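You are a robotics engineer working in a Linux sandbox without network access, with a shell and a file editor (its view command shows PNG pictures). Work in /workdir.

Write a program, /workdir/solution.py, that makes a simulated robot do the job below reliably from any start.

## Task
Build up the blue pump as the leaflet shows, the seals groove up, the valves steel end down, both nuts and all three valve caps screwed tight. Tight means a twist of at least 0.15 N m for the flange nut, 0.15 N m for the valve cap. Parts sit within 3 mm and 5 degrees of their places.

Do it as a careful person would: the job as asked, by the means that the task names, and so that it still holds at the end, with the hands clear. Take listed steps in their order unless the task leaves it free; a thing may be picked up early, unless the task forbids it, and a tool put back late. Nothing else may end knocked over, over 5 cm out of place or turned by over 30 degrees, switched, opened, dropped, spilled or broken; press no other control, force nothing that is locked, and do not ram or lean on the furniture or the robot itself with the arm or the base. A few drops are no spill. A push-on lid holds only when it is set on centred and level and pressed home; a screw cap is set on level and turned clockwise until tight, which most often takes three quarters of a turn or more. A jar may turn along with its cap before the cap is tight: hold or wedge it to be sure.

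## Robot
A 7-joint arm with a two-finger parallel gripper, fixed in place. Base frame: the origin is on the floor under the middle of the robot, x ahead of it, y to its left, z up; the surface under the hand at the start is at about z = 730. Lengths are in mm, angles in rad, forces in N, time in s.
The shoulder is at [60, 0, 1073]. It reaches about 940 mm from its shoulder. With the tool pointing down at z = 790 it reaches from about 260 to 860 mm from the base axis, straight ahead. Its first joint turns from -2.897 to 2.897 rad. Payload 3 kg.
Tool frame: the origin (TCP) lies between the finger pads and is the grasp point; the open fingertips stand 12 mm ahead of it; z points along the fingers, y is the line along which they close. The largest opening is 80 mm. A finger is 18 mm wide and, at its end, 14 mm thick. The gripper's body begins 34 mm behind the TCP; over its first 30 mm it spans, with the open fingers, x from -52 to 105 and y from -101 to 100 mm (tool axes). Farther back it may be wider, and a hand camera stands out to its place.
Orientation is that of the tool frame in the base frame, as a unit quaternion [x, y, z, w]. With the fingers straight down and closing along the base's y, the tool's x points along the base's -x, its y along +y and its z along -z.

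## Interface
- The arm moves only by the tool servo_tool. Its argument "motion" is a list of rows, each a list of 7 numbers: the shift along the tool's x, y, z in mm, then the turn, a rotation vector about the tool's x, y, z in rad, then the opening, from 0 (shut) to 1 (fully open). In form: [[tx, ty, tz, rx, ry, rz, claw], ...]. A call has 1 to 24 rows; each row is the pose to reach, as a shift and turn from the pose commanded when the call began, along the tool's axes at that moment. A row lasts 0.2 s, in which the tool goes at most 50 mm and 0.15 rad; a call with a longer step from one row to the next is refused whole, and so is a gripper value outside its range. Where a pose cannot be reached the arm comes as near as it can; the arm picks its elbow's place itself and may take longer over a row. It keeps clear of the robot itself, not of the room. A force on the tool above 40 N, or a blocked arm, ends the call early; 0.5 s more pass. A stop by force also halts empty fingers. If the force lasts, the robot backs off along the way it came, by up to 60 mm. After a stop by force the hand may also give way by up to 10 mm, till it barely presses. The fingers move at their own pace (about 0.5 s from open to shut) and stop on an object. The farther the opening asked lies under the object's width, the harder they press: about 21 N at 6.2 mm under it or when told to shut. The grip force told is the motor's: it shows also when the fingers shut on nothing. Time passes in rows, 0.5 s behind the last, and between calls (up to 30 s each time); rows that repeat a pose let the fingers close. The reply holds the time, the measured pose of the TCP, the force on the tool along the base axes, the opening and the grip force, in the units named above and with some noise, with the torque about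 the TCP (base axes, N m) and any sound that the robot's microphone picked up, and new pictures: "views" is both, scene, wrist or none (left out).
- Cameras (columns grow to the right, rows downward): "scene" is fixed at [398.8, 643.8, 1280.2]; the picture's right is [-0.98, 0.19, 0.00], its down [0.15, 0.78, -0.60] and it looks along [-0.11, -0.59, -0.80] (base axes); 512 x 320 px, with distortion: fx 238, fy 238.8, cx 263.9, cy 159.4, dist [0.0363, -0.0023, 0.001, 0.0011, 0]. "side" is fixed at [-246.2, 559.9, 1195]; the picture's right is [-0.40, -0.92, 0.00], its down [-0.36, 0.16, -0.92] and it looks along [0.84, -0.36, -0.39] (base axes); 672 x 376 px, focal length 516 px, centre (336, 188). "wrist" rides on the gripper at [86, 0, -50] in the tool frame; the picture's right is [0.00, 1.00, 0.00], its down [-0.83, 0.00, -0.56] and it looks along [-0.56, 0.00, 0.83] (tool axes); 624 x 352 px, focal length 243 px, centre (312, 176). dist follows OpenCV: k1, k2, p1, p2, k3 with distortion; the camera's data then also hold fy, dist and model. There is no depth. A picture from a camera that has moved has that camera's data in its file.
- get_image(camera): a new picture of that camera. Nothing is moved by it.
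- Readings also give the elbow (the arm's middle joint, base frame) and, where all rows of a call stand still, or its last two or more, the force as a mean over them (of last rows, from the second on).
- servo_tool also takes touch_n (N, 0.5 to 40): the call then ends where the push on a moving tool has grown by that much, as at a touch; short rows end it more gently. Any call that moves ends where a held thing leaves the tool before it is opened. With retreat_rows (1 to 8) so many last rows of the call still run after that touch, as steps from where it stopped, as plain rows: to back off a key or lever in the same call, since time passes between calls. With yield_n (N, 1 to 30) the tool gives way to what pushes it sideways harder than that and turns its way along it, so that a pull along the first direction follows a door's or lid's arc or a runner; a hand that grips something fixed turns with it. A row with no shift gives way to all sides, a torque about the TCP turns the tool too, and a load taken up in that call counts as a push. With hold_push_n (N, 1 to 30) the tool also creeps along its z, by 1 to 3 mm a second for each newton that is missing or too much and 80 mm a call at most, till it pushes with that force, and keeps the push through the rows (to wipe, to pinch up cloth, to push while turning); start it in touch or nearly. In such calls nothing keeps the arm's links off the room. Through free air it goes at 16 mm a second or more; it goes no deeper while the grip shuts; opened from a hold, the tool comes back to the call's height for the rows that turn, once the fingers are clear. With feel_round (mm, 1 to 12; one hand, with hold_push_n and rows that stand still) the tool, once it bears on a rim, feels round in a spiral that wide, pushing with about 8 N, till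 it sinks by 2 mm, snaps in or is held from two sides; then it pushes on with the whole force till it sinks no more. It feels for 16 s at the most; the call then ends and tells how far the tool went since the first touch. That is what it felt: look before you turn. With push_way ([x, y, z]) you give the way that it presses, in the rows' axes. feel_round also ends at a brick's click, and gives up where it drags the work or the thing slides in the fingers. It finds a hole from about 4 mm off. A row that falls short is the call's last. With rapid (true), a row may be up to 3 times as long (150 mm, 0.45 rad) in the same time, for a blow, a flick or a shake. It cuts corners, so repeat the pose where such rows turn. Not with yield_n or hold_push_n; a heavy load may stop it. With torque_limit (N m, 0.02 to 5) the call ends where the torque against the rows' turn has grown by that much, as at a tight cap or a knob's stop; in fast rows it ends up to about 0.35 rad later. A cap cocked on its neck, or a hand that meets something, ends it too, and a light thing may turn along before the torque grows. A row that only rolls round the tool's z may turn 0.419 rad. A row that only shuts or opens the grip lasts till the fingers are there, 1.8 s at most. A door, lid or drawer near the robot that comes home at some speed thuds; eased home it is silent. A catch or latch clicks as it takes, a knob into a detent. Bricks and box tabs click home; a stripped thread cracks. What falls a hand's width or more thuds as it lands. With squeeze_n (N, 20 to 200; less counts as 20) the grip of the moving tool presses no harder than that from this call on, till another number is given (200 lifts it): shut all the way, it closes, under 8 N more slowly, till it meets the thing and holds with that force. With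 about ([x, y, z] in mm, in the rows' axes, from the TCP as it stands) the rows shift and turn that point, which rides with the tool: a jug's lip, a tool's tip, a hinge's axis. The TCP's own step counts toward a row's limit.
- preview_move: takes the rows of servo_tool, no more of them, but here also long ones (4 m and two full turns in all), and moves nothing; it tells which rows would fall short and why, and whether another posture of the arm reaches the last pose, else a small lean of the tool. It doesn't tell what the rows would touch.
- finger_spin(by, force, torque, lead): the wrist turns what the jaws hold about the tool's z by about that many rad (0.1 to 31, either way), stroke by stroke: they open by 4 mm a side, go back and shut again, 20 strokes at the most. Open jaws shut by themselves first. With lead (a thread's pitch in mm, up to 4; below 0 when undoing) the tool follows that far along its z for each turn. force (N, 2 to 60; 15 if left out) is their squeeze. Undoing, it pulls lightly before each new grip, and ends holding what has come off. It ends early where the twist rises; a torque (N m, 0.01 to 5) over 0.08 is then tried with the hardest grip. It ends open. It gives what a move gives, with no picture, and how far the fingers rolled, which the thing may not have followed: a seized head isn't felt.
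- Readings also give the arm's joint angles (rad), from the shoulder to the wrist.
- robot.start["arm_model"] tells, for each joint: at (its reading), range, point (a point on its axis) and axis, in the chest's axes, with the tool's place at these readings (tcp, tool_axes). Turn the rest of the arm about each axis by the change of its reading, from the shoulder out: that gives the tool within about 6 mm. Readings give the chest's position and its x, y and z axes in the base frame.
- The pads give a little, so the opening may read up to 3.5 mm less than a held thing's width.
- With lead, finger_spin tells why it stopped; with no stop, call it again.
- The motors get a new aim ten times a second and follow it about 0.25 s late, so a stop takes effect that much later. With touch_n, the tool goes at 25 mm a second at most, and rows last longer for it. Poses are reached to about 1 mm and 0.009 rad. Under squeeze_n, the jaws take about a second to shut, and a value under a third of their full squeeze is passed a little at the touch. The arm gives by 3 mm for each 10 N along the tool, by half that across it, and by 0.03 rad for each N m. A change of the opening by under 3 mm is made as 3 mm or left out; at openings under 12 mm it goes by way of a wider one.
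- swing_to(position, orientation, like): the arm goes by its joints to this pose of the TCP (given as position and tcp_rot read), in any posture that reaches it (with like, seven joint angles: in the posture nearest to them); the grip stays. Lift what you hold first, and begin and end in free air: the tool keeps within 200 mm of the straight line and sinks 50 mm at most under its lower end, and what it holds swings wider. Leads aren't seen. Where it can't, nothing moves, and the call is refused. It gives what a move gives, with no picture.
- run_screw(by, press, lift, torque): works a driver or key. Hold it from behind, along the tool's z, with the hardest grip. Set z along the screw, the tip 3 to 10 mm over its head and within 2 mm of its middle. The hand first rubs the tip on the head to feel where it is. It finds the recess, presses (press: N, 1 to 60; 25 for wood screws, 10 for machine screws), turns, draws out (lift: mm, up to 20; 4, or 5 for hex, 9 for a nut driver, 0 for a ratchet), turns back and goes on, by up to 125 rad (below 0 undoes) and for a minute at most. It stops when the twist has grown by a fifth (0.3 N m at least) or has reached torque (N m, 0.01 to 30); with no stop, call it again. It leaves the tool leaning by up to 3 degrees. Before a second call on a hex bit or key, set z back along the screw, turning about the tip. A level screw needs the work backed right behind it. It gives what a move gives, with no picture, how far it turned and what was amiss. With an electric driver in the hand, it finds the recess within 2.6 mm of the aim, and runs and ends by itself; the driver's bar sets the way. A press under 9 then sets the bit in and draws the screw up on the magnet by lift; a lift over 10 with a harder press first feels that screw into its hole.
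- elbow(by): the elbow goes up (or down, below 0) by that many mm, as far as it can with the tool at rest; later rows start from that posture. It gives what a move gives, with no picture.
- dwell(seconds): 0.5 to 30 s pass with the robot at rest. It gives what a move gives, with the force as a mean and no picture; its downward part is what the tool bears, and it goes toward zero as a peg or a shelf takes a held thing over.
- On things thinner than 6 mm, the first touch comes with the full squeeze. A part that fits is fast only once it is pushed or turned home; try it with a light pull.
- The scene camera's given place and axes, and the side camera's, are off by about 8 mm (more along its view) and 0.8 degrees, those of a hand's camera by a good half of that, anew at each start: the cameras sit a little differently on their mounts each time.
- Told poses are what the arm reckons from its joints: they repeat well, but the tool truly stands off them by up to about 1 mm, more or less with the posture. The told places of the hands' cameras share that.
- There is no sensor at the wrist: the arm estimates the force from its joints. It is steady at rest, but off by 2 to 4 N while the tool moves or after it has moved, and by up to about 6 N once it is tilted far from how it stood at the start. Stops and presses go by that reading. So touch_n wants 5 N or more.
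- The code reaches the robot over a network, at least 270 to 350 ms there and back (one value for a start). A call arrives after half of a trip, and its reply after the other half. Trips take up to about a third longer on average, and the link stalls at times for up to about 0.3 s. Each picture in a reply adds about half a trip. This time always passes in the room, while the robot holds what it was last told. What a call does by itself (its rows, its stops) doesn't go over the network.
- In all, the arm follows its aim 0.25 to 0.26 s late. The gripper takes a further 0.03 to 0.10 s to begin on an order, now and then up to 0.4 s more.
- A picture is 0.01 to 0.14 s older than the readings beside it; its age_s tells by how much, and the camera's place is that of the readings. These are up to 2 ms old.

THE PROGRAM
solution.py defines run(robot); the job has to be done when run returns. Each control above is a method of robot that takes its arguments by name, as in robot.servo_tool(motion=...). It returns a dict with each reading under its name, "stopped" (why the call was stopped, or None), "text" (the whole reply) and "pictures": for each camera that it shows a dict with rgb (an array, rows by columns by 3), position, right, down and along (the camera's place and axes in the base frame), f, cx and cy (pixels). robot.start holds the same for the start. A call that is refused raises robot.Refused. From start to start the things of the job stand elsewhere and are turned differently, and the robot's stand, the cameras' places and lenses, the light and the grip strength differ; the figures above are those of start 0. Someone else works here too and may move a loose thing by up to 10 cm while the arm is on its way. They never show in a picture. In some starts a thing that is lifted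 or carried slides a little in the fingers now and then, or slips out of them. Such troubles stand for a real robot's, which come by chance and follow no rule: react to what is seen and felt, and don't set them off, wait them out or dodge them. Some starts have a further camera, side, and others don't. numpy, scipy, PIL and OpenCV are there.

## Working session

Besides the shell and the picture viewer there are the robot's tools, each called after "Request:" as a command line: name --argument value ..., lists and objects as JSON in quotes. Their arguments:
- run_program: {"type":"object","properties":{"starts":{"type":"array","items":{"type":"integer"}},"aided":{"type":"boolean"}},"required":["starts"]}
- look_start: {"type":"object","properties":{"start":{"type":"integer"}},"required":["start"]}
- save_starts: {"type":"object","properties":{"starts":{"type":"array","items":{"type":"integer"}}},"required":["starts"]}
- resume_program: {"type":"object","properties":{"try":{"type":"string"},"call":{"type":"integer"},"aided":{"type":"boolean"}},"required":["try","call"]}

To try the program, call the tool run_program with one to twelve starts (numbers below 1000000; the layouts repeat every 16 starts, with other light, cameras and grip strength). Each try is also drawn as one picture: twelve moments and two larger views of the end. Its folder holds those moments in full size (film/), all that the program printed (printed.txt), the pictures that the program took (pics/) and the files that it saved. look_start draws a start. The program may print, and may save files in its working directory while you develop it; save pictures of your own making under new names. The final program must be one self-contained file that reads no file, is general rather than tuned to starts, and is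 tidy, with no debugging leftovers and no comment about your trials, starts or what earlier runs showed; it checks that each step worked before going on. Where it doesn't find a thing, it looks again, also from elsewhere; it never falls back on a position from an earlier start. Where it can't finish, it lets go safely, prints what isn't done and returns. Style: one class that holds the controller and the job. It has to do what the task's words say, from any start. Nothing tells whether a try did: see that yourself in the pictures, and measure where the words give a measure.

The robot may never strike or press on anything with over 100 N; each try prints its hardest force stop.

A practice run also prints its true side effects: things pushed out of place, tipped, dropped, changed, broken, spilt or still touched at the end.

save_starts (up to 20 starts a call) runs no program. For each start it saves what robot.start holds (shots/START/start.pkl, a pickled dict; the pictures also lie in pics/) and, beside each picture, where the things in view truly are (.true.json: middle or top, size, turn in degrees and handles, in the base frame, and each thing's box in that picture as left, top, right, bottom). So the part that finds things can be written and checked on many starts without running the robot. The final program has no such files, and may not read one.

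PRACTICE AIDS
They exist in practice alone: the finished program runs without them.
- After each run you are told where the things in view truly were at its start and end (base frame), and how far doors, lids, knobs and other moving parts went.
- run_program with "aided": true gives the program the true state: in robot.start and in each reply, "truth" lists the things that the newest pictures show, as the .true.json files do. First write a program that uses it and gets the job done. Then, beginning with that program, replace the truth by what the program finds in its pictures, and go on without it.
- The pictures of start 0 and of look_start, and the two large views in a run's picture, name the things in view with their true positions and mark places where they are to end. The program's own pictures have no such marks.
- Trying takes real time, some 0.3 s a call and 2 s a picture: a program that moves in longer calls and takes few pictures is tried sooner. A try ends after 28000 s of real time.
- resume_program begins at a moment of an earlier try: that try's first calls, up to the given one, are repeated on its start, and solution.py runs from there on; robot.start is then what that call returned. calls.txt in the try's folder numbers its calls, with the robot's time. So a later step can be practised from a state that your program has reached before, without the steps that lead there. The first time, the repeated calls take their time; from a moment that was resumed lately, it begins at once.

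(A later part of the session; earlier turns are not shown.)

```bash
cd /workdir && ls && wc -l src/*.py && cat src/a_head.py src/b_arm.py
```

```text
devlog.py
exp.py
fit0.py
geo.py
lib0.py
lib1.py
mkds.py
mont.py
o.sh
pics
rp.py
runs
shots
solution.py
src
start0
t1.py
t10.py
t11.py
t12.py
t13.py
t14.py
t2.py
t3.py
t4.py
t5.py
t6.py
t7.py
t8.py
t9.py
v
  206 src/a_head.py
   98 src/b_arm.py
  250 src/c_cam.py
  219 src/d_see.py
   36 src/dev.py
   65 src/e_plan.py
   19 src/z_tmp.py
  893 total
"""Builds up the blue triplex pump: dowels, retainers, seals, head, nuts, valves and caps."""
import math
from types import SimpleNamespace

import cv2
import numpy as np
from scipy import ndimage
from scipy.spatial.transform import Rotation

# Lengths in mm, angles in rad. Heights are in the base frame.
BENCH = 730.0
PLATE = BENCH + 64               # the pump's face, which carries the plungers and the studs
PLUNGER_TOP = PLATE + 28
STUD_TOP = PLATE + 63
HEAD_HEIGHT = 49.0
HEAD_TOP = PLATE + HEAD_HEIGHT
PLUNGERS = (-50.0, 0.0, 50.0)    # places along the pump, from its middle
STUDS = (-92.0, 92.0)
TRAVEL = STUD_TOP + 48           # the TCP's height on the way, clear of the studs
FINGERTIP = 12.0                 # how far the fingertips stand ahead of the TCP
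SHOULDER = np.array([60.0, 0.0, 1073.0])
UP = np.array([0.0, 0.0, 1.0])
LEVEL = np.zeros(3)
MOUNT_SLACK = np.array([8, 8, 12, 0.015, 0.015, 0.015, 0.004])    # how far the hand camera's data may be off


def kind_of_part(name, rings, bore, flats, grip, looks):
    """`rings` gives radius and height from the foot to the top. `grip` gives the TCP's height above the foot and
    the opening that the jaws read when they hold it. `looks` gives, against the mat, the ranges of the lightness
    and the warmth of its rim and of the lightness of its middle."""
    return SimpleNamespace(name=name, rings=rings, radius=rings[0][0], height=rings[-1][1], bore=bore, flats=flats,
                           grip_height=grip[0], grip_width=grip[1], looks=np.array(looks))


DOWEL = kind_of_part('dowel', ((7.5, 0), (7.5, 12)), 5.3, 0, (14, 14), ((-0.7, 0.4), (-0.1, 0.4), (-3, -0.5)))
RETAINER = kind_of_part('retainer', ((16, 0), (16, 10)), 9.3, 0, (14, 31), ((-0.3, 2), (0.2, 2), (-3, -0.2)))
SEAL = kind_of_part('seal', ((14, 0), (14, 8)), 9.25, 0, (13.5, 26), ((-3, -0.7), (-0.1, 0.4), (-3, -0.2)))
NUT = kind_of_part('nut', ((12, 0), (12, 2.5), (9, 14)), 5, 17, (17, 16.2), ((-0.2, 0.7), (-0.1, 0.2), (-3, -0.5)))
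VALVE = kind_of_part('valve', ((8, 0), (7.6, 24)), 0, 0, (27, 14.6), ((0.55, 2), (0.15, 0.55), (0.5, 2)))
CAP = kind_of_part('cap', ((13, 0), (13, 19)), 0, 24, (20, 23.2), ((-0.3, 2), (0.6, 2), (-0.3, 2)))
HEAD = kind_of_part('head', ((27, 0), (27, HEAD_HEIGHT)), 0, 0, (41, 47.2), ())
JET = kind_of_part('stray jet', ((7, 0), (9, 7), (9, 13), (6, 20)), 0, 0, (0, 0), ((-0.3, 2), (0.6, 2), (-0.5, 2)))
UNKNOWN = kind_of_part('unknown thing', ((17, 0), (17, 26)), 0, 0, (0, 0), ())


def turn(vector):
    return Rotation.from_rotvec(vector).as_matrix()


def heading(angle):
    return np.array([math.cos(angle), math.sin(angle), 0.0])


def bearing(position):
    """The direction in which the arm points to reach a place."""
    return math.atan2(position[1] - SHOULDER[1], position[0] - SHOULDER[0])


def wrap(angle):
    return (angle + math.pi) % (2 * math.pi) - math.pi


def at_height(position, z):
    return np.array([position[0], position[1], z], float)


def ramp(value, low, high):
    return np.clip((value - low) / (high - low), 0, 1)


def blur(image, sigma):
    """A wide Gaussian blur, worked out at a quarter of the size."""
    small = cv2.resize(image, None, fx=0.25, fy=0.25, interpolation=cv2.INTER_AREA)
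    return cv2.resize(cv2.GaussianBlur(small, (0, 0), sigma / 4), image.shape[1::-1])


def disc(radius):
    size = 2 * round(radius) + 1
    return cv2.getStructuringElement(cv2.MORPH_ELLIPSE, (size, size))


def box(half_x, half_y, low, high):
    return np.array([(x, y, z) for x in (-half_x, half_x) for y in (-half_y, half_y) for z in (low, high)], float)


def post(y, radius, low, high):
    return np.vstack([arc((0, y, z), radius, 10)[:, :3] for z in (low, high)])


def tool_axes(yaw, lean=LEVEL):
    """Fingers down and the hand camera looking toward `yaw`; `lean` rolls and pitches the hand from there."""
    return turn(yaw * UP) @ turn(lean) @ np.diag([-1.0, 1.0, -1.0])


def pitched(angle):
    """The lean that lifts the hand camera and tips its view down, toward the vertical."""
    return np.array([0.0, angle, 0.0])


def in_reach(position, axes):
    """Whether the arm gets to this pose without being stretched out."""
    last_joint = position - 207 * axes[:, 2] - SHOULDER
    axial = last_joint @ axes[:, 2]
    return math.hypot(math.sqrt(last_joint @ last_joint - axial ** 2) - 88, axial) < 704


def hand_points(opening):
    """Points on the fingers, the gripper's body, its camera and the wrist, in the tool frame."""
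    def sheet(xs, ys, zs, spacing=6):
        spans = [np.linspace(*span, 1 + math.ceil((span[1] - span[0]) / spacing)) for span in (xs, ys, zs)]
        return np.stack(np.meshgrid(*spans), -1).reshape(-1, 3)

    finger = np.vstack([sheet((-9, 9), (opening / 2, opening / 2 + thick), (z, z), 5)
                        for thick, z in ((14, 12), (18, 2), (22, -8), (26, -18))])
    return np.vstack([
        finger, finger * [1, -1, 1], sheet((-22, 22), (-102, 102), (-34, -34)),
        sheet((-32, 32), (-102, 102), (-45, -45), 8), sheet((-32, 32), (-102, 102), (-115, -80), 35),
        sheet((-52, -30), (-15, 15), (-43, -43)), sheet((76, 110), (-15, 15), (-45, -45)),
        sheet((-52, 110), (-15, 15), (-84, -72), 15), *[arc((0, 0, z), 50, 16)[:, :3] for z in (-120, -170, -220)]])


def segment(a, b, count):
    """Points and tangents along a straight edge."""
    a, b = np.array(a, float), np.array(b, float)
    along = (np.arange(count)[:, None] + 0.5) / count
    return np.hstack([a + (b - a) * along, np.tile((b - a) / np.linalg.norm(b - a), (count, 1))])


def arc(centre, radius, count, middle=0.0, sweep=2 * math.pi):
    """Points and tangents along a level arc."""
    a = middle + sweep * ((np.arange(count) + 0.5) / count - 0.5)
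    x, y, zero = np.cos(a), np.sin(a), np.zeros(count)
    return np.hstack([np.array(centre) + radius * np.stack([x, y, zero], 1), np.stack([-y, x, zero], 1)])


def flanks(centre, radius, low, high, count, eye):
    """The two outline edges of an upright cylinder, as seen from `eye`."""
    toward = eye[:2] - centre
    facing = math.atan2(toward[1], toward[0])
    aside = math.acos(min(1.0, radius / np.linalg.norm(toward)))
    feet = [centre + radius * heading(facing + side)[:2] for side in (-aside, aside)]
    return np.vstack([segment((*foot, low), (*foot, high), count) for foot in feet])


def slab(half_x, half_y, low, high, eye, spacing=5.0):
    """The outline of a flat box: its lower edges on the sides that face `eye`, else its upper ones."""
    corners = [(half_x, -half_y), (half_x, half_y), (-half_x, half_y), (-half_x, -half_y)]
    facing = [eye[0] > half_x, eye[1] > half_y, eye[0] < -half_x, eye[1] < -half_y]
    edges = []
    for a, b, near in zip(corners, corners[1:] + corners[:1], facing):
        z = low if near else high
        edges.append(segment((*a, z), (*b, z), int(math.dist(a, b) / spacing)))
    return np.vstack(edges)


def unhidden(edges, eye, half_x, half_y, z):
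    """Drops the edge points that a level rectangle at height z hides from `eye`."""
    share = (z - edges[:, 2]) / (eye[2] - edges[:, 2])
    crossing = edges[:, :2] + share[:, None] * (eye[:2] - edges[:, :2])
    return edges[(share <= 0) | (abs(crossing[:, 0]) > half_x) | (abs(crossing[:, 1]) > half_y)]


def pump_edges(eye):
    """Edges of the bare pump; x across it, y along it, z above the bench."""
    base = unhidden(unhidden(slab(52, 112, 2, 6.7, eye), eye, 27, 109, 58), eye, 39, 88, 37)
    plungers = [arc((0, y, 90.6), 9, 24) for y in PLUNGERS]
    studs = [flanks(np.array([0, y]), 4.8, 71, 121, 10, eye) for y in STUDS]
    return np.vstack([base, slab(24.15, 106.1, 51.6, 63.9, eye), *plungers, *studs])


def head_edges(eye):
    """Edges on top of the head, in the same axes."""
    bosses = [arc((0, y, HEAD_HEIGHT), radius, 24) for y in PLUNGERS for radius in (20, 12)]
    ears = [arc((0, y, HEAD_HEIGHT), radius, 16) for y in STUDS for radius in (12.5, 5.4)]
    return np.vstack(bosses + ears)


def hexagon(flats, z):
    corners = [(*(flats / math.sqrt(3) * heading(k * math.pi / 3))[:2], z) for k in range(7)]
    return np.vstack([segment(a, b, 7)[1:-1] for a, b in zip(corners, corners[1:])])


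def part_edges(kind, eye):
    """Edges of an upright small part, from the middle of its foot."""
    top = kind.rings[-1][0]
    edges = [hexagon(kind.flats, kind.height - 0.85) if kind.flats else arc((0, 0, kind.height - 0.6), top, 28)]
    if kind is not CAP:
        edges.append(arc((0, 0, 0.7), kind.radius, 14, math.atan2(eye[1], eye[0]), 2.8))
    if kind.bore:
        edges.append(arc((0, 0, kind.height - 0.4), kind.bore, 20))
    if not kind.flats and np.hypot(*eye[:2]) > 0.3 * eye[2]:
        edges.append(flanks(np.zeros(2), top, 1, kind.height - 1, 3, eye))
    return np.vstack(edges)


def pump_solids():
    """Convex bodies that make up the bare pump."""
    return [box(52, 112, 0, 7), box(40, 92, 0, 48), box(25, 107, 0, 64), box(12, 122, 0, 45),
            *[post(y, 9.5, 64, 92) for y in PLUNGERS], *[post(y, 5.5, 64, 127) for y in STUDS]]


def head_solids(foot):
    return [box(25, 77, foot, foot + HEAD_HEIGHT), *[post(y, 13.5, foot, foot + HEAD_HEIGHT) for y in STUDS],
            box(9, 92, foot, foot + HEAD_HEIGHT)]


class PumpBuilder:
    """Moves the arm, reads the pictures and does the job."""

    def __init__(self, robot):
        self.robot = robot
        self.note(robot.start)
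        self.opening = self.width
        self.mount = np.zeros(7)     # the hand camera's error: shift, turn, focal length
        self.pump = None             # middle of the pump's foot
        self.back = None             # direction from the bench's front to its back
        self.mat = None              # colour of the mat
        self.bench = None            # grid over the bench, for the three maps that follow
        self.tape = None             # where the yellow lines run
        self.bare = None             # where nothing big stands on the mat
        self.fixed = None            # how tall the big things are
        self.things = []             # the loose things on the bench
        self.surveys = 0
        self.held = None
        self.head_on = False

    # ------------------------------------------------------------------ arm

    def note(self, reply):
        """Keeps the readings of a reply. Yaw is unwrapped to the range that the last joint allows."""
        self.stopped = reply.get('stopped') or ('out of reach' if 'out of reach' in reply.get('text', '') else '')
        self.position = np.array(reply['position'], float)
        self.axes = Rotation.from_quat(reply['tcp_rot']).as_matrix()
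        self.width = reply['gripper_width']
        self.squeeze = reply['grasp_force']
        self.force = np.array(reply['wrist_force'], float)
        pointing = self.axes[:, 2]
        tip = np.cross(-UP, pointing)
        tip *= math.acos(np.clip(-pointing[2], -1, 1)) / max(np.linalg.norm(tip), 1e-9)
        looking = -(turn(-tip) @ self.axes)[:, 0]
        self.yaw = self.unwrap(math.atan2(looking[1], looking[0]), self.position)
        self.lean = tip @ turn(self.yaw * UP)
        return reply

    @staticmethod
    def unwrap(yaw, position):
        middle = bearing(position) + 0.79
        return middle + wrap(yaw - middle)

    def rows(self, poses, origin):
        """Poses in the base frame as rows of a call that begins at the pose `origin`."""
        position, axes = origin
        return [[*map(float, axes.T @ (p - position)), *map(float, Rotation.from_matrix(axes.T @ r).as_rotvec()),
                 float(np.clip(self.opening / 80, 0, 1))] for p, r in poses]

    def follow(self, poses, **options):
        """Runs through the poses. Tells whether it got to the last one without a stop."""
        origin = self.position, self.axes
        for first in range(0, len(poses), 20):
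            chunk = poses[first:first + 20]
            self.note(self.robot.servo_tool(motion=self.rows(chunk, origin), views='none', **options))
            if self.stopped:
                return False
            origin = chunk[-1]
        return True

    @staticmethod
    def line(start, end, step):
        """Poses between two stations, each given as position, yaw and lean."""
        (p0, yaw0, lean0), (p1, yaw1, lean1) = start, end
        swing = abs(yaw1 - yaw0) + np.linalg.norm(lean1 - lean0)
        count = max(1, math.ceil(np.linalg.norm(p1 - p0) / step), math.ceil(swing / 0.135))
        return [(p0 + (p1 - p0) * t, tool_axes(yaw0 + (yaw1 - yaw0) * t, lean0 + (lean1 - lean0) * t))
                for t in np.arange(1, count + 1) / count]

    def go(self, position, yaw, lean=LEVEL, step=45.0, **options):
        """A straight move."""
        end = np.array(position, float), self.unwrap(yaw, position), lean
        return self.follow(self.line((self.position, self.yaw, self.lean), end, step), **options)

    def to_height(self, z, step, **options):
        """Straight up or down from the commanded pose, which keeps what the last corrections have gained."""
        by = (z - self.position[2]) * UP
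        count = max(1, math.ceil(abs(by[2]) / step))
        return self.follow([(self.position + by * k / count, self.axes) for k in range(1, count + 1)], **options)

    def settle(self, position, yaw, lean=LEVEL, tolerance=0.45):
        """Works off the small error that a move leaves."""
        axes = tool_axes(yaw, lean)
        for _ in range(5):
            off = position - self.position
            twist = Rotation.from_matrix(axes @ self.axes.T).as_rotvec()
            if np.linalg.norm(off[:2]) < tolerance and abs(off[2]) < 0.8 and np.linalg.norm(twist) < 0.009:
                return
            gain = min(0.7, 30 / np.linalg.norm(off), 0.1 / max(np.linalg.norm(twist), 1e-9))
            self.follow([(self.position + gain * off, turn(gain * twist) @ self.axes)])

    def stay(self, rows, **options):
        return self.follow([(self.position, self.axes)] * rows, **options)

    def jaws(self, opening):
        self.opening = opening
        self.stay(3)
```

```bash
cd /workdir && cat src/c_cam.py
```

```text
    # -------------------------------------------------------------- cameras

    def snap(self):
        """A picture from the hand camera, taken at rest."""
        picture = self.robot.get_image(camera='wrist')['pictures']['wrist']
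        left, _, right = np.linalg.svd(np.stack([picture[k] for k in ('right', 'down', 'along')], 1))
        view = SimpleNamespace(
            rgb=np.asarray(picture['rgb']), eye=np.array(picture['position'], float), axes=left @ right,
            f=picture['f'], centre=np.array([picture['cx'], picture['cy']]) - 0.5)
        view.clear = self.finger_mask(view)
        return view

    def camera(self, view, mount=None):
        """The camera's true place and its 3 x 4 projection matrix."""
        mount = self.mount if mount is None else mount
        eye = view.eye + view.axes @ mount[:3]
        f = view.f * (1 + mount[6])
        lens = np.array([[f, 0, view.centre[0]], [0, f, view.centre[1]], [0, 0, 1]])
        matrix = lens @ (view.axes @ turn(mount[3:6])).T
        return eye, np.hstack([matrix, -matrix @ eye[:, None]])

    def project(self, view, points, mount=None):
        matrix = self.camera(view, mount)[1]
        image = points @ matrix[:, :3].T + matrix[:, 3]
        return image[..., :2] / np.maximum(image[..., 2:], 1.0)

    def finger_mask(self, view):
        """1 where the fingers do not cover the picture."""
        mask = np.ones(view.rgb.shape[:2], np.uint8)
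        slack = 1.5 if self.mount.any() else 8.0
        for side in (-1, 1):
            corners = [(x, side * (self.width / 2 + y), z)
                       for x in (-10 - slack, 10 + slack)
                       for y, z in ((-slack, 12 + slack), (15 + slack, 12 + slack), (28 + slack, -18),
                                    (-slack, -40), (30 + slack, -40))]
            pixels = self.project(view, self.position + np.array(corners) @ self.axes.T)
            cv2.fillConvexPoly(mask, cv2.convexHull(np.round(pixels).astype(np.int32)), 0)
        return mask

    def grid(self, centre, half_across, half_along, cell, back=None):
        """A level grid round `centre`: rows run toward the bench's back, columns to its left."""
        back = heading(self.back if back is None else back)
        left = np.cross(UP, back)
        rows, columns = round(half_across / cell), round(half_along / cell)
        return SimpleNamespace(origin=at_height(centre, 0) - cell * (rows * back + columns * left), cell=cell,
                               down=cell * back, right=cell * left, shape=(2 * rows + 1, 2 * columns + 1))

    @staticmethod
    def place_of(grid, row, column):
        return grid.origin + row * grid.down + column * grid.right

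    @staticmethod
    def cell_of(grid, points):
        offset = (points - grid.origin) / grid.cell ** 2
        return offset @ grid.down, offset @ grid.right

    def homography(self, view, grid, z):
        plane = np.vstack([np.stack([grid.right, grid.down, grid.origin + z * UP], 1), [0, 0, 1]])
        return self.camera(view)[1] @ plane

    def flatten(self, view, image, grid, z):
        """Lays an image of this view onto the grid at height z."""
        return cv2.warpPerspective(image, self.homography(view, grid, z), grid.shape[::-1],
                                   flags=cv2.INTER_LINEAR | cv2.WARP_INVERSE_MAP)

    @staticmethod
    def nearest_edges(view, pixels, normals, reach):
        """How far along its normal each pixel has to go to lie on an edge, and whether there is one."""
        if not hasattr(view, 'smooth'):
            view.smooth = cv2.GaussianBlur(view.rgb.astype(np.float32), (0, 0), 0.6)
        steps = np.arange(-reach - 1, reach + 1.01, 0.25)
        profile = 0
        for aside in (-1, 0, 1):
            spots = (pixels + aside * normals[:, ::-1] * [1, -1])[:, None] + normals[:, None] * steps[:, None]
            spots = spots.astype(np.float32)
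            profile = profile + cv2.remap(view.smooth, spots[..., 0], spots[..., 1], cv2.INTER_CUBIC) / 3
        slope = np.linalg.norm(profile[:, 4:] - profile[:, :-4], axis=2)
        before, here, after, steps = slope[:, :-2], slope[:, 1:-1], slope[:, 2:], steps[3:-3]
        merit = np.where((here >= after) & (here > before), np.sqrt(here) * np.exp(-2 * (steps / reach) ** 2), 0)
        best = np.arange(len(pixels)), merit.argmax(1)
        fine = (before[best] - after[best]) / (2 * (before[best] - 2 * here[best] + after[best]) - 1e-9)
        found = (merit[best] > 0) & (here[best] > 1.5 + 0.04 * profile.mean((1, 2)))
        return steps[best[1]] + 0.25 * np.clip(fine, -1, 1), found

    def fit(self, views, edges, pose, slack, reaches, mount_slack=None):
        """Moves a model till its edges lie on those in the views.

        `edges(eye)` gives the model's edges in its own frame. `pose` is x, y, z, tip about x and y, and yaw;
        `slack` tells how far each may be off (0 holds it). With `mount_slack` the camera is calibrated too.
        Returns the pose and the share of the edge points in sight that were matched.
        """
        start = np.concatenate([pose, self.mount])
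        slack = np.concatenate([slack, np.zeros(7) if mount_slack is None else mount_slack])
        free = np.flatnonzero(slack)
        values, share = start.copy(), 0.0

        def axes_of(v):
            return turn([v[3], v[4], 0]) @ turn(v[5] * UP)

        def pixels_of(v, view, points):
            return self.project(view, v[:3] + points @ axes_of(v).T, v[6:])

        for reach in reaches:
            matches, in_sight = [], 0
            for view in views:
                model = edges((self.camera(view, values[6:])[0] - values[:3]) @ axes_of(values))
                pixels = pixels_of(values, view, model[:, :3])
                inside = np.all((pixels > 4) & (pixels < np.array(view.clear.shape[::-1]) - 5), 1)
                inside[inside] = view.clear[tuple(np.round(pixels[inside]).astype(int).T[::-1])] > 0
                if not inside.any():
                    continue
                model, pixels = model[inside], pixels[inside]
                tangents = pixels_of(values, view, model[:, :3] + 0.1 * model[:, 3:]) - pixels
                normals = tangents[:, ::-1] * [1, -1] / np.linalg.norm(tangents, axis=1, keepdims=True)
                offsets, found = self.nearest_edges(view, pixels, normals, reach)
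                matches.append((view, model[found, :3], (pixels + normals * offsets[:, None])[found], normals[found]))
                in_sight += len(model)

            def misfit(v):
                return np.concatenate([((pixels_of(v, view, points) - goal) * normal).sum(1)
                                       for view, points, goal, normal in matches])

            if sum(len(match[1]) for match in matches) < 8:
                return start[:6], 0.0
            error = misfit(values)
            slopes = np.stack([(misfit(values + 1e-3 * slack[k] * np.eye(13)[k]) - error) / 1e-3 for k in free], 1)
            drift = (values - start)[free] / slack[free]
            change = np.zeros(len(free))
            for _ in range(12):
                weight = 1 / (1 + ((error + slopes @ change) / (0.2 * reach)) ** 2) ** 2
                change = np.linalg.solve(slopes.T @ (slopes * weight[:, None]) + np.eye(len(free)),
                                         -slopes.T @ (weight * error) - drift)
            values[free] += change * slack[free]
            share = np.sum(abs(error + slopes @ change) < 0.8) / in_sight
        self.mount = values[6:]
        return values[:6], share

    # ----------------------------------------------------------------- pump

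    def pump_guesses(self):
        """Places in the scene camera's picture with something blue amid green, the likeliest first."""
        picture = self.robot.get_image(camera='scene')['pictures']['scene']
        cell = 4.0
        x, y = np.meshgrid(np.arange(-100, 950, cell), np.arange(-850, 850, cell), indexing='ij')
        points = np.stack([x, y, np.full_like(x, BENCH + 25)], -1).reshape(-1, 3) - picture['position']
        points = points @ np.stack([picture[k] for k in ('right', 'down', 'along')], 1)
        points[:, 2] = np.maximum(points[:, 2], 0.4 * np.linalg.norm(points[:, :2], axis=1))
        lens = np.array([[picture['f'], 0, picture['cx']], [0, picture.get('fy', picture['f']), picture['cy']],
                         [0, 0, 1]], float)
        pixels = cv2.projectPoints(points, LEVEL, LEVEL, lens, np.array(picture.get('dist', [0.0] * 5), float))[0]
        flat = cv2.remap(np.asarray(picture['rgb']), pixels.reshape(*x.shape, 2).astype(np.float32), None,
                         cv2.INTER_LINEAR)
        red, green, blue = cv2.split(np.log(cv2.GaussianBlur(flat.astype(np.float32), (0, 0), 0.7) + 6))
        bluish = ramp(blue - red, 0.15, 0.45) * ramp(blue - green, 0.03, 0.18)
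        greenish = ((green - red > 0.05) & (green - blue > 0.05)).astype(np.float32)
        merit = cv2.GaussianBlur(bluish, (0, 0), 45 / cell) * cv2.GaussianBlur(greenish, (0, 0), 70 / cell) ** 2
        merit[abs(np.hypot(x - SHOULDER[0], y) - 540) > 220] = 0
        guesses = []
        for _ in range(5):
            best = np.unravel_index(merit.argmax(), merit.shape)
            guesses.append(np.array([x[best], y[best], BENCH]))
            merit[np.hypot(x - x[best], y - y[best]) < 170] = -1
        return guesses

    def spot_pump(self, view, near):
        """The pose of the best match for a pale plate between two blue flanks."""
        grid = self.grid(near, 260, 260, 2.5, back=0.0)
        flat = self.flatten(view, view.rgb, grid, PLATE - 4).astype(np.float32)
        red, green, blue = cv2.split(np.log(cv2.GaussianBlur(flat, (0, 0), 0.7) + 6))
        light, bluish = (red + green + blue) / 3, ramp(blue - red, 0, 0.4)
        greenish = ramp(green - (red + blue) / 2, 0, 0.2)
        x, y = np.meshgrid(*[np.arange(-130, 131, grid.cell)] * 2, indexing='ij')
        best = (-np.inf,)
        for yaw in np.radians(np.arange(-90, 90, 3)):
            across, along = abs(x * math.cos(yaw) + y * math.sin(yaw)), abs(y * math.cos(yaw) - x * math.sin(yaw))
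            top, sides, ends = [(zone / zone.sum()).astype(np.float32) for zone in (
                (across < 23) & (along < 106), (abs(across - 31) < 5) & (along < 75),
                (across < 23) & (abs(along - 117) < 8))]
            merit = (cv2.filter2D(np.minimum(light, 5.0), -1, top - 0.7 * sides - 0.3 * ends)
                     + cv2.filter2D(bluish, -1, 1.5 * sides - top) - cv2.filter2D(greenish, -1, top + 0.5 * sides))
            cell = np.unravel_index(merit.argmax(), merit.shape)
            if merit[cell] > best[0]:
                best = merit[cell], np.array([*self.place_of(grid, *cell)[:2], BENCH, 0, 0, yaw])
        return best[1]

    def on_bench(self, across, along, z):
        """A point given from the pump's middle: toward the bench's back, and to its left."""
        return at_height(self.pump + across * heading(self.back) + along * heading(self.back + math.pi / 2), z)

    def set_pump(self, pose):
        self.pump = pose[:3]
        self.back = wrap(pose[5] if heading(pose[5]) @ self.pump > 0 else pose[5] + math.pi)

    def look_from(self, position, yaw, pitch=0.0):
        twist = np.clip(self.unwrap(yaw, position) - bearing(position), -1.8, 2.85)
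        self.go(position, bearing(position) + twist, pitched(pitch))
        return self.snap()

    def calibrate(self, views, pose):
        """Fits the pump's pose and the camera's mount, taking the views in one by one. Starts over from
        other guesses of the mount till the edges match."""
        chance = np.random.default_rng(0)
        best = 0.0, pose, self.mount
        for attempt in range(15):
            self.mount = 0.6 * min(attempt, 1) * MOUNT_SLACK * chance.normal(size=7)
            fitted = pose
            for count in range(1, len(views) + 1):
                fitted, share = self.fit(views[:count], pump_edges, fitted, [15, 15, 0, 0, 0, 0.05], (9, 6, 4, 3),
                                         MOUNT_SLACK)
            if share > best[0]:
                best = share, fitted, self.mount
            if attempt >= 2 and best[0] > 0.7:
                break
        share, pose, self.mount = best
        DBG('calib', attempt, pose, share, self.mount)
        if share < 0.55:
            raise RuntimeError('the hand camera could not be calibrated on the pump')
        return pose

    def find_pump(self):
        """Finds the pump and, on its edges, calibrates the hand camera."""
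        self.opening = 0.0
        for guess in self.pump_guesses():
            yaw = bearing(guess)
            self.mount = np.zeros(7)
            view = self.look_from(at_height(guess - 70 * heading(yaw), 1050), yaw, 0.3)
            pose, _ = self.fit([view], pump_edges, self.spot_pump(view, guess), [20, 20, 20, 0, 0, 0.1], (5, 3))
            pose, share = self.fit([view], pump_edges, pose, [9, 9, 9, 0.02, 0.02, 0.05], (3, 2))
            DBG('guess', guess, pose, share)
            if share > 0.5:
                break
        else:
            raise RuntimeError('the pump was not found')
        pose[2:5] = BENCH, 0, 0
        self.set_pump(pose)
        views = [view]
        for turned, across, z, pitch in ((0, -40, 960, 0.4), (-0.9, 0, 930, 0.1), (0.9, 0, 930, 0.1),
                                         (1.57, 0, 940, 0.4), (2.4, 0, 930, 0.1), (3.14, 10, 940, 0.3)):
            views.append(self.look_from(self.on_bench(across, 0, z), self.back + turned, pitch))
        pose = self.calibrate(views, pose)
        self.set_pump(pose)
        self.opening = 70.0
        for turned, along, z in ((3.14, 0, 885), (1.57, 50, 885), (1.57, 50, 848), (1.57, 0, 885), (0, 0, 885),
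                                 (-1.57, 0, 885), (-1.57, -50, 848), (-1.57, -50, 885)):
            views.append(self.look_from(self.on_bench(0, along, z), self.back + turned))
        pose, share = self.fit(views[1:], pump_edges, pose, [5, 5, 0, 0, 0, 0.02], (4, 3, 2, 2, 2), MOUNT_SLACK)
        self.set_pump(pose)
        DBG('calib', pose, share, self.mount)
        return views
```

```bash
cd /workdir && cat src/d_see.py
```

```text
    # ---------------------------------------------------------------- bench

    @staticmethod
    def tones(view):
        """Lightness, greenness and warmth of each pixel."""
        red, green, blue = cv2.split(np.log(cv2.GaussianBlur(view.rgb.astype(np.float32), (0, 0), 0.7) + 6))
        return cv2.merge([(red + green + blue) / 3, green - (red + blue) / 2, red - blue])

    def learn_mat(self, views):
        """Takes the mat's colour from round the pump."""
        grid = self.grid(self.pump, 150, 220, 4.0)
        tones = np.concatenate([self.flatten(view, self.tones(view), grid, BENCH)
                                [self.flatten(view, view.clear, grid, BENCH) > 0] for view in views])
        self.mat = np.median(tones[tones[:, 1] > 0.06], 0)

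    def contrast(self, view):
        """Gives the view `tone`, the colour against that of the mat near by, and `solid`: 1 where it is no mat."""
        if hasattr(view, 'solid'):
            return
        tones = self.tones(view)
        greenish = (abs(tones[..., 1] - self.mat[1] - 0.02) < 0.08) & (abs(tones[..., 2] - self.mat[2]) < 0.16)
        weight = greenish = cv2.erode(greenish.astype(np.float32), disc(1)) * view.clear
        mat = tones.copy()
        mat[..., 1:] = self.mat[1:]
        for sigma in (16, 9):
            mat = (blur(tones * weight[..., None], sigma) + 0.02 * mat) / (blur(weight, sigma)[..., None] + 0.02)
            unlike = np.linalg.norm((tones - mat) / np.float32([0.33, 0.065, 0.15]), axis=2)
            weight = greenish * cv2.erode((unlike < 1).astype(np.float32), disc(1))
        view.tone, view.solid = tones - mat, ramp(unlike, 0.8, 1.5).astype(np.float32)

    def built_solids(self):
        """The pump as far as it is built."""
        on_top = head_solids(PLATE - BENCH) + [box(14, 105, HEAD_TOP - BENCH, STUD_TOP - BENCH)]
        return pump_solids() + (on_top if self.head_on else [])

    def cover(self, view, solids, place, yaw):
        """Takes what these bodies hide out of the view's `open` area."""
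        for solid in solids:
            pixels = self.project(view, at_height(place, BENCH) + solid @ turn(yaw * UP).T)
            hull = cv2.convexHull(np.round(np.clip(pixels, -9000, 9000)).astype(np.int32))
            cv2.fillConvexPoly(view.open, hull, 0)
            cv2.polylines(view.open, [hull], True, 0, 4)

    def merged(self, views, image, grid, z):
        """The mean of `image(view)` over the views that see a cell, and the count of these views."""
        total, count = 0, 0
        for view in views:
            seen = self.flatten(view, view.open, grid, z)
            total, count = total + seen * self.flatten(view, image(view), grid, z), count + seen
        return total / np.maximum(count, 0.5), count

    def learn_tape(self, views):
        """Finds the yellow lines on the mat."""
        yellow, _ = self.merged(views, lambda view: np.float32(view.tone[..., 2] > 0.4), self.bench, BENCH)
        lines = cv2.morphologyEx(np.uint8(yellow > 0.6), cv2.MORPH_CLOSE, np.ones((25, 1)))
        lines = cv2.morphologyEx(lines, cv2.MORPH_OPEN, np.ones((130, 1)))
        self.tape = cv2.dilate(lines, np.ones((81, 3))).astype(np.float32)

    def uncover(self, view):
        """Gives the view `open`: 1 where it can tell whether something lies on the bench."""
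        self.contrast(view)
        view.open = view.clear.astype(np.float32)
        self.cover(view, self.built_solids(), self.pump, self.back)

    def hide_tape(self, view):
        tape = cv2.warpPerspective(self.tape, self.homography(view, self.bench, BENCH), view.open.shape[::-1])
        view.open[(tape > 0.1) & (view.tone[..., 2] > 0.05) & (view.tone[..., 0] > -0.1)] = 0

    def find_head(self, views, grid):
        """The head, if these views show it: pale rings 49 mm above the bench."""
        pale, _ = self.merged(views, lambda view: np.clip(view.tone[..., 0], -0.5, 0.6) * view.solid
                              - ramp(view.tone[..., 2], 0.25, 0.5), grid, BENCH + HEAD_HEIGHT)
        x, y = np.meshgrid(*[np.arange(-120, 121, grid.cell)] * 2, indexing='ij')
        guesses = []
        for turned in np.radians(np.arange(-90, 90, 4)):
            across, along = x * math.cos(turned) + y * math.sin(turned), y * math.cos(turned) - x * math.sin(turned)
            boss, ear = [np.min([np.hypot(across, along - at) for at in ats], 0) for ats in (PLUNGERS, STUDS)]
            rings, holes, around = [zone / zone.sum() for zone in (
                (abs(boss - 16) < 4) | (abs(ear - 9) < 3.5), ear < 4.5,
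                (abs(boss - 30) < 5) & (abs(across) > 25) | (abs(ear - 19) < 5) & (abs(along) > 78))]
            merit = cv2.filter2D(pale, -1, np.float32(rings - 0.3 * holes - 0.7 * around))
            cell = np.unravel_index(merit.argmax(), merit.shape)
            guesses.append((merit[cell], [*self.place_of(grid, *cell)[:2], BENCH, 0, 0, self.back + turned]))
        for merit, guess in sorted(guesses, reverse=True)[:8]:
            pose, share = self.fit(views, head_edges, guess, [5, 5, 0, 0, 0, 0.06], (4, 3, 2))
            DBG('head', merit, pose, share)
            if share > 0.55:
                return SimpleNamespace(kind=HEAD, place=pose[:3], yaw=pose[5])
        return None

    def blobs(self, views, grid):
        """Places where all views agree that something small stands on the mat."""
        solid, count = self.merged(views, lambda view: view.solid, grid, BENCH + 3)
        known = np.float32(count > 0.5)
        solid = ramp(solid, 0.55, 0.9) * known
        reach = np.hypot(*np.meshgrid(*[np.arange(-12, 13) * grid.cell] * 2))
        merit = 0
        for radius in (7.5, 10, 13, 16):
            inner, outer = [cv2.filter2D(solid, -1, np.float32(zone / zone.sum()))
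                            / np.maximum(cv2.filter2D(known, -1, np.float32(zone / zone.sum())), 0.4)
                            for zone in (reach < radius, abs(reach - radius - 4.5) < 2.5)]
            merit = np.maximum(merit, inner - 1.2 * outer)
        peaks = (merit > 0.45) & (merit == cv2.dilate(merit, disc(16 / grid.cell)))
        return [self.place_of(grid, *cell) + BENCH * UP for cell in np.argwhere(peaks)]

    def outline_match(self, views, place, kind):
        """How many square mm of blob an upright part of this kind explains, and where it stands best."""
        grid, play = self.grid(place, 64, 64, 1.0), 6
        rings = np.vstack([arc(place + z * UP, radius + 0.8, 20)[:, :3] for radius, z in kind.rings])
        gain = 0
        for view in views:
            eye = self.camera(view)[0]
            shadow = eye + (rings - eye) * ((eye[2] - BENCH) / (eye[2] - rings[:, 2:]))
            corners = np.stack(self.cell_of(grid, shadow)[::-1], 1) - play
            outline = np.zeros(np.array(grid.shape) - 2 * play, np.uint8)
            cv2.fillConvexPoly(outline, cv2.convexHull(np.int32(corners * 16)), 255, cv2.LINE_8, 4)
            signed = self.flatten(view, (2 * view.solid - 1) * view.open, grid, BENCH)
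            gain = gain + cv2.matchTemplate(signed, np.float32(outline) / 255, cv2.TM_CCORR) / len(views)
        row, column = np.unravel_index(gain.argmax(), gain.shape)
        return gain[row, column], place + (row - play) * grid.down + (column - play) * grid.right

    def sample(self, view, image, points):
        pixels = self.project(view, points).astype(np.float32)
        return cv2.remap(image, pixels[None], None, cv2.INTER_LINEAR)[0]

    def top_tone(self, views, place, kind, radius):
        ring = arc(place + kind.height * UP, radius, 16)[:, :3]
        return np.median([self.sample(view, view.tone, ring).mean(0) for view in views], 0)

    def witnesses(self, views, place):
        """The views that show this place best."""
        ring = np.vstack([arc(place + z * UP, 10, 8)[:, :3] for z in (0, 16)])
        rated = [(np.mean(self.sample(view, view.open, ring)), math.dist(view.eye, place), view) for view in views]
        rated = [(seen - distance / 1000, view) for seen, distance, view in rated
                 if seen > 0.45 and math.dist(view.eye[:2], place[:2]) < 1.5 * (view.eye[2] - BENCH)]
        return [view for _, view in sorted(rated, key=lambda pair: -pair[0])[:8]]

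    def edge_strength(self, view, points, tangents):
        """From 0 to 1: how sharply the picture changes across these bits of edge."""
        if not hasattr(view, 'slopes'):
            logs = np.log(cv2.GaussianBlur(view.rgb.astype(np.float32), (0, 0), 0.7) + 8)
            view.slopes = [cv2.Sobel(logs, -1, dx, 1 - dx, scale=0.125) for dx in (1, 0)]
        pixels = self.project(view, points)
        way = self.project(view, points + 0.1 * tangents) - pixels
        way /= np.linalg.norm(way, axis=-1, keepdims=True) + 1e-9
        gx, gy, clear = [cv2.remap(image, pixels.astype(np.float32), None, cv2.INTER_LINEAR)
                         for image in (*view.slopes, view.clear)]
        across = np.linalg.norm(gx * way[..., 1:] - gy * way[..., :1], axis=-1)
        along = np.linalg.norm(gx * way[..., :1] + gy * way[..., 1:], axis=-1)
        slope = np.maximum(across - along, 0)
        return clear * slope / (slope + 0.08), clear

    def pin(self, views, kind, place, play, yaw=None):
        """The exact place of an upright small part that stands within `play` of `place`, its yaw, and how well
        its edges match."""
        steps = np.arange(-play, play + 0.1, 0.5)
        shifts = np.array([(x, y, 0) for x in steps for y in steps])
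        best = -1,
        for yaw in np.arange(6) * math.pi / 18 if kind.flats else [0.0]:
            axes, total, count = turn(yaw * UP), 0, 1e-6
            for view in views:
                edges = part_edges(kind, (view.eye - place) @ axes)
                strength, clear = self.edge_strength(view, place + shifts[:, None] + edges[:, :3] @ axes.T,
                                                     edges[:, 3:] @ axes.T)
                total, count = total + strength.sum(1), count + np.maximum(clear.sum(1), len(edges) / 2)
            merit = total / count
            if merit.max() > best[0]:
                best = merit.max(), [*(place + shifts[merit.argmax()]), 0, 0, yaw]
        pose, share = self.fit(views, lambda eye: part_edges(kind, eye), best[1],
                               [1, 1, 0, 0, 0, 0.1 * bool(kind.flats)], (1.5, 1.5))
        return pose[:3], pose[5], best[0], share

    def identify(self, views, place):
        """What stands at this place, going by its outline, its edges and its colours."""
        thing = SimpleNamespace(kind=UNKNOWN, place=place, yaw=0.0, score=1.35)
        views = self.witnesses(views, place)
        matches = [(*self.outline_match(views, place, kind), kind)
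                   for kind in (DOWEL, RETAINER, SEAL, NUT, VALVE, CAP, JET)] if views else []
        most = max([gain for gain, _, _ in matches] + [100])
        for gain, spot, kind in matches:
            if gain < 0.75 * most:
                continue
            spot, yaw, _, share = self.pin(views[:4], kind, spot, 3) if kind is not JET else (spot, 0, 0, 0.55)
            rim = self.top_tone(views, spot, kind, (kind.rings[-1][0] + kind.bore) / 2)
            looks = np.array([rim[0], rim[2], self.top_tone(views, spot, kind, 2)[0]])
            score = gain / most + share - 2 * abs(looks - np.clip(looks, *kind.looks.T)).sum()
            if score > thing.score:
                thing = SimpleNamespace(kind=kind, place=spot, yaw=yaw, score=score)
        return thing

    def map_bench(self, views):
        """Maps the big things round the work: a wall, leaflets that lean back, and low things at the side."""
        solid, count = self.merged(views, lambda view: view.solid, self.bench, BENCH + 3)
        across, along = [(np.arange(size) - size // 2) * self.bench.cell for size in self.bench.shape]
        taken = np.uint8(np.where(count > 0.5, solid > 0.8, across[:, None] > 150))
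        big = taken * cv2.dilate(cv2.morphologyEx(taken, cv2.MORPH_OPEN, disc(10)), disc(4))
        heights = np.float32(100 * big)
        rising = 0
        for row in np.flatnonzero(across > 100):
            heights[row] = rising = big[row] * (rising + 1.9 * self.bench.cell)
        off_the_bench = (across < 0) & (big[:, abs(along) < 200].mean(1) > 0.8)
        heights[across < across[off_the_bench].max(initial=-999) + 14] = 0
        heights[:, big[abs(across + 50) < 150].mean(0) > 0.95] = 1000
        self.fixed, self.bare = heights, 1 - big

    def read_bench(self, views):
        """Lists the loose things that these views show and maps the rest."""
        for view in views:
            self.uncover(view)
        if self.tape is None:
            self.learn_tape(views)
        head = None if self.head_on else self.find_head(views, self.bench)
        for view in views:
            self.hide_tape(view)
            if head:
                self.cover(view, head_solids(0), head.place, head.yaw)
        self.map_bench(views)
        self.things = [self.identify(views, place) for place in self.blobs(views, self.bench)] + [head] * bool(head)
        DBG('things', [(t.kind.name, t.place[:2].round(1).tolist(), round(getattr(t, 'score', 0), 2)) for t in self.things])
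```

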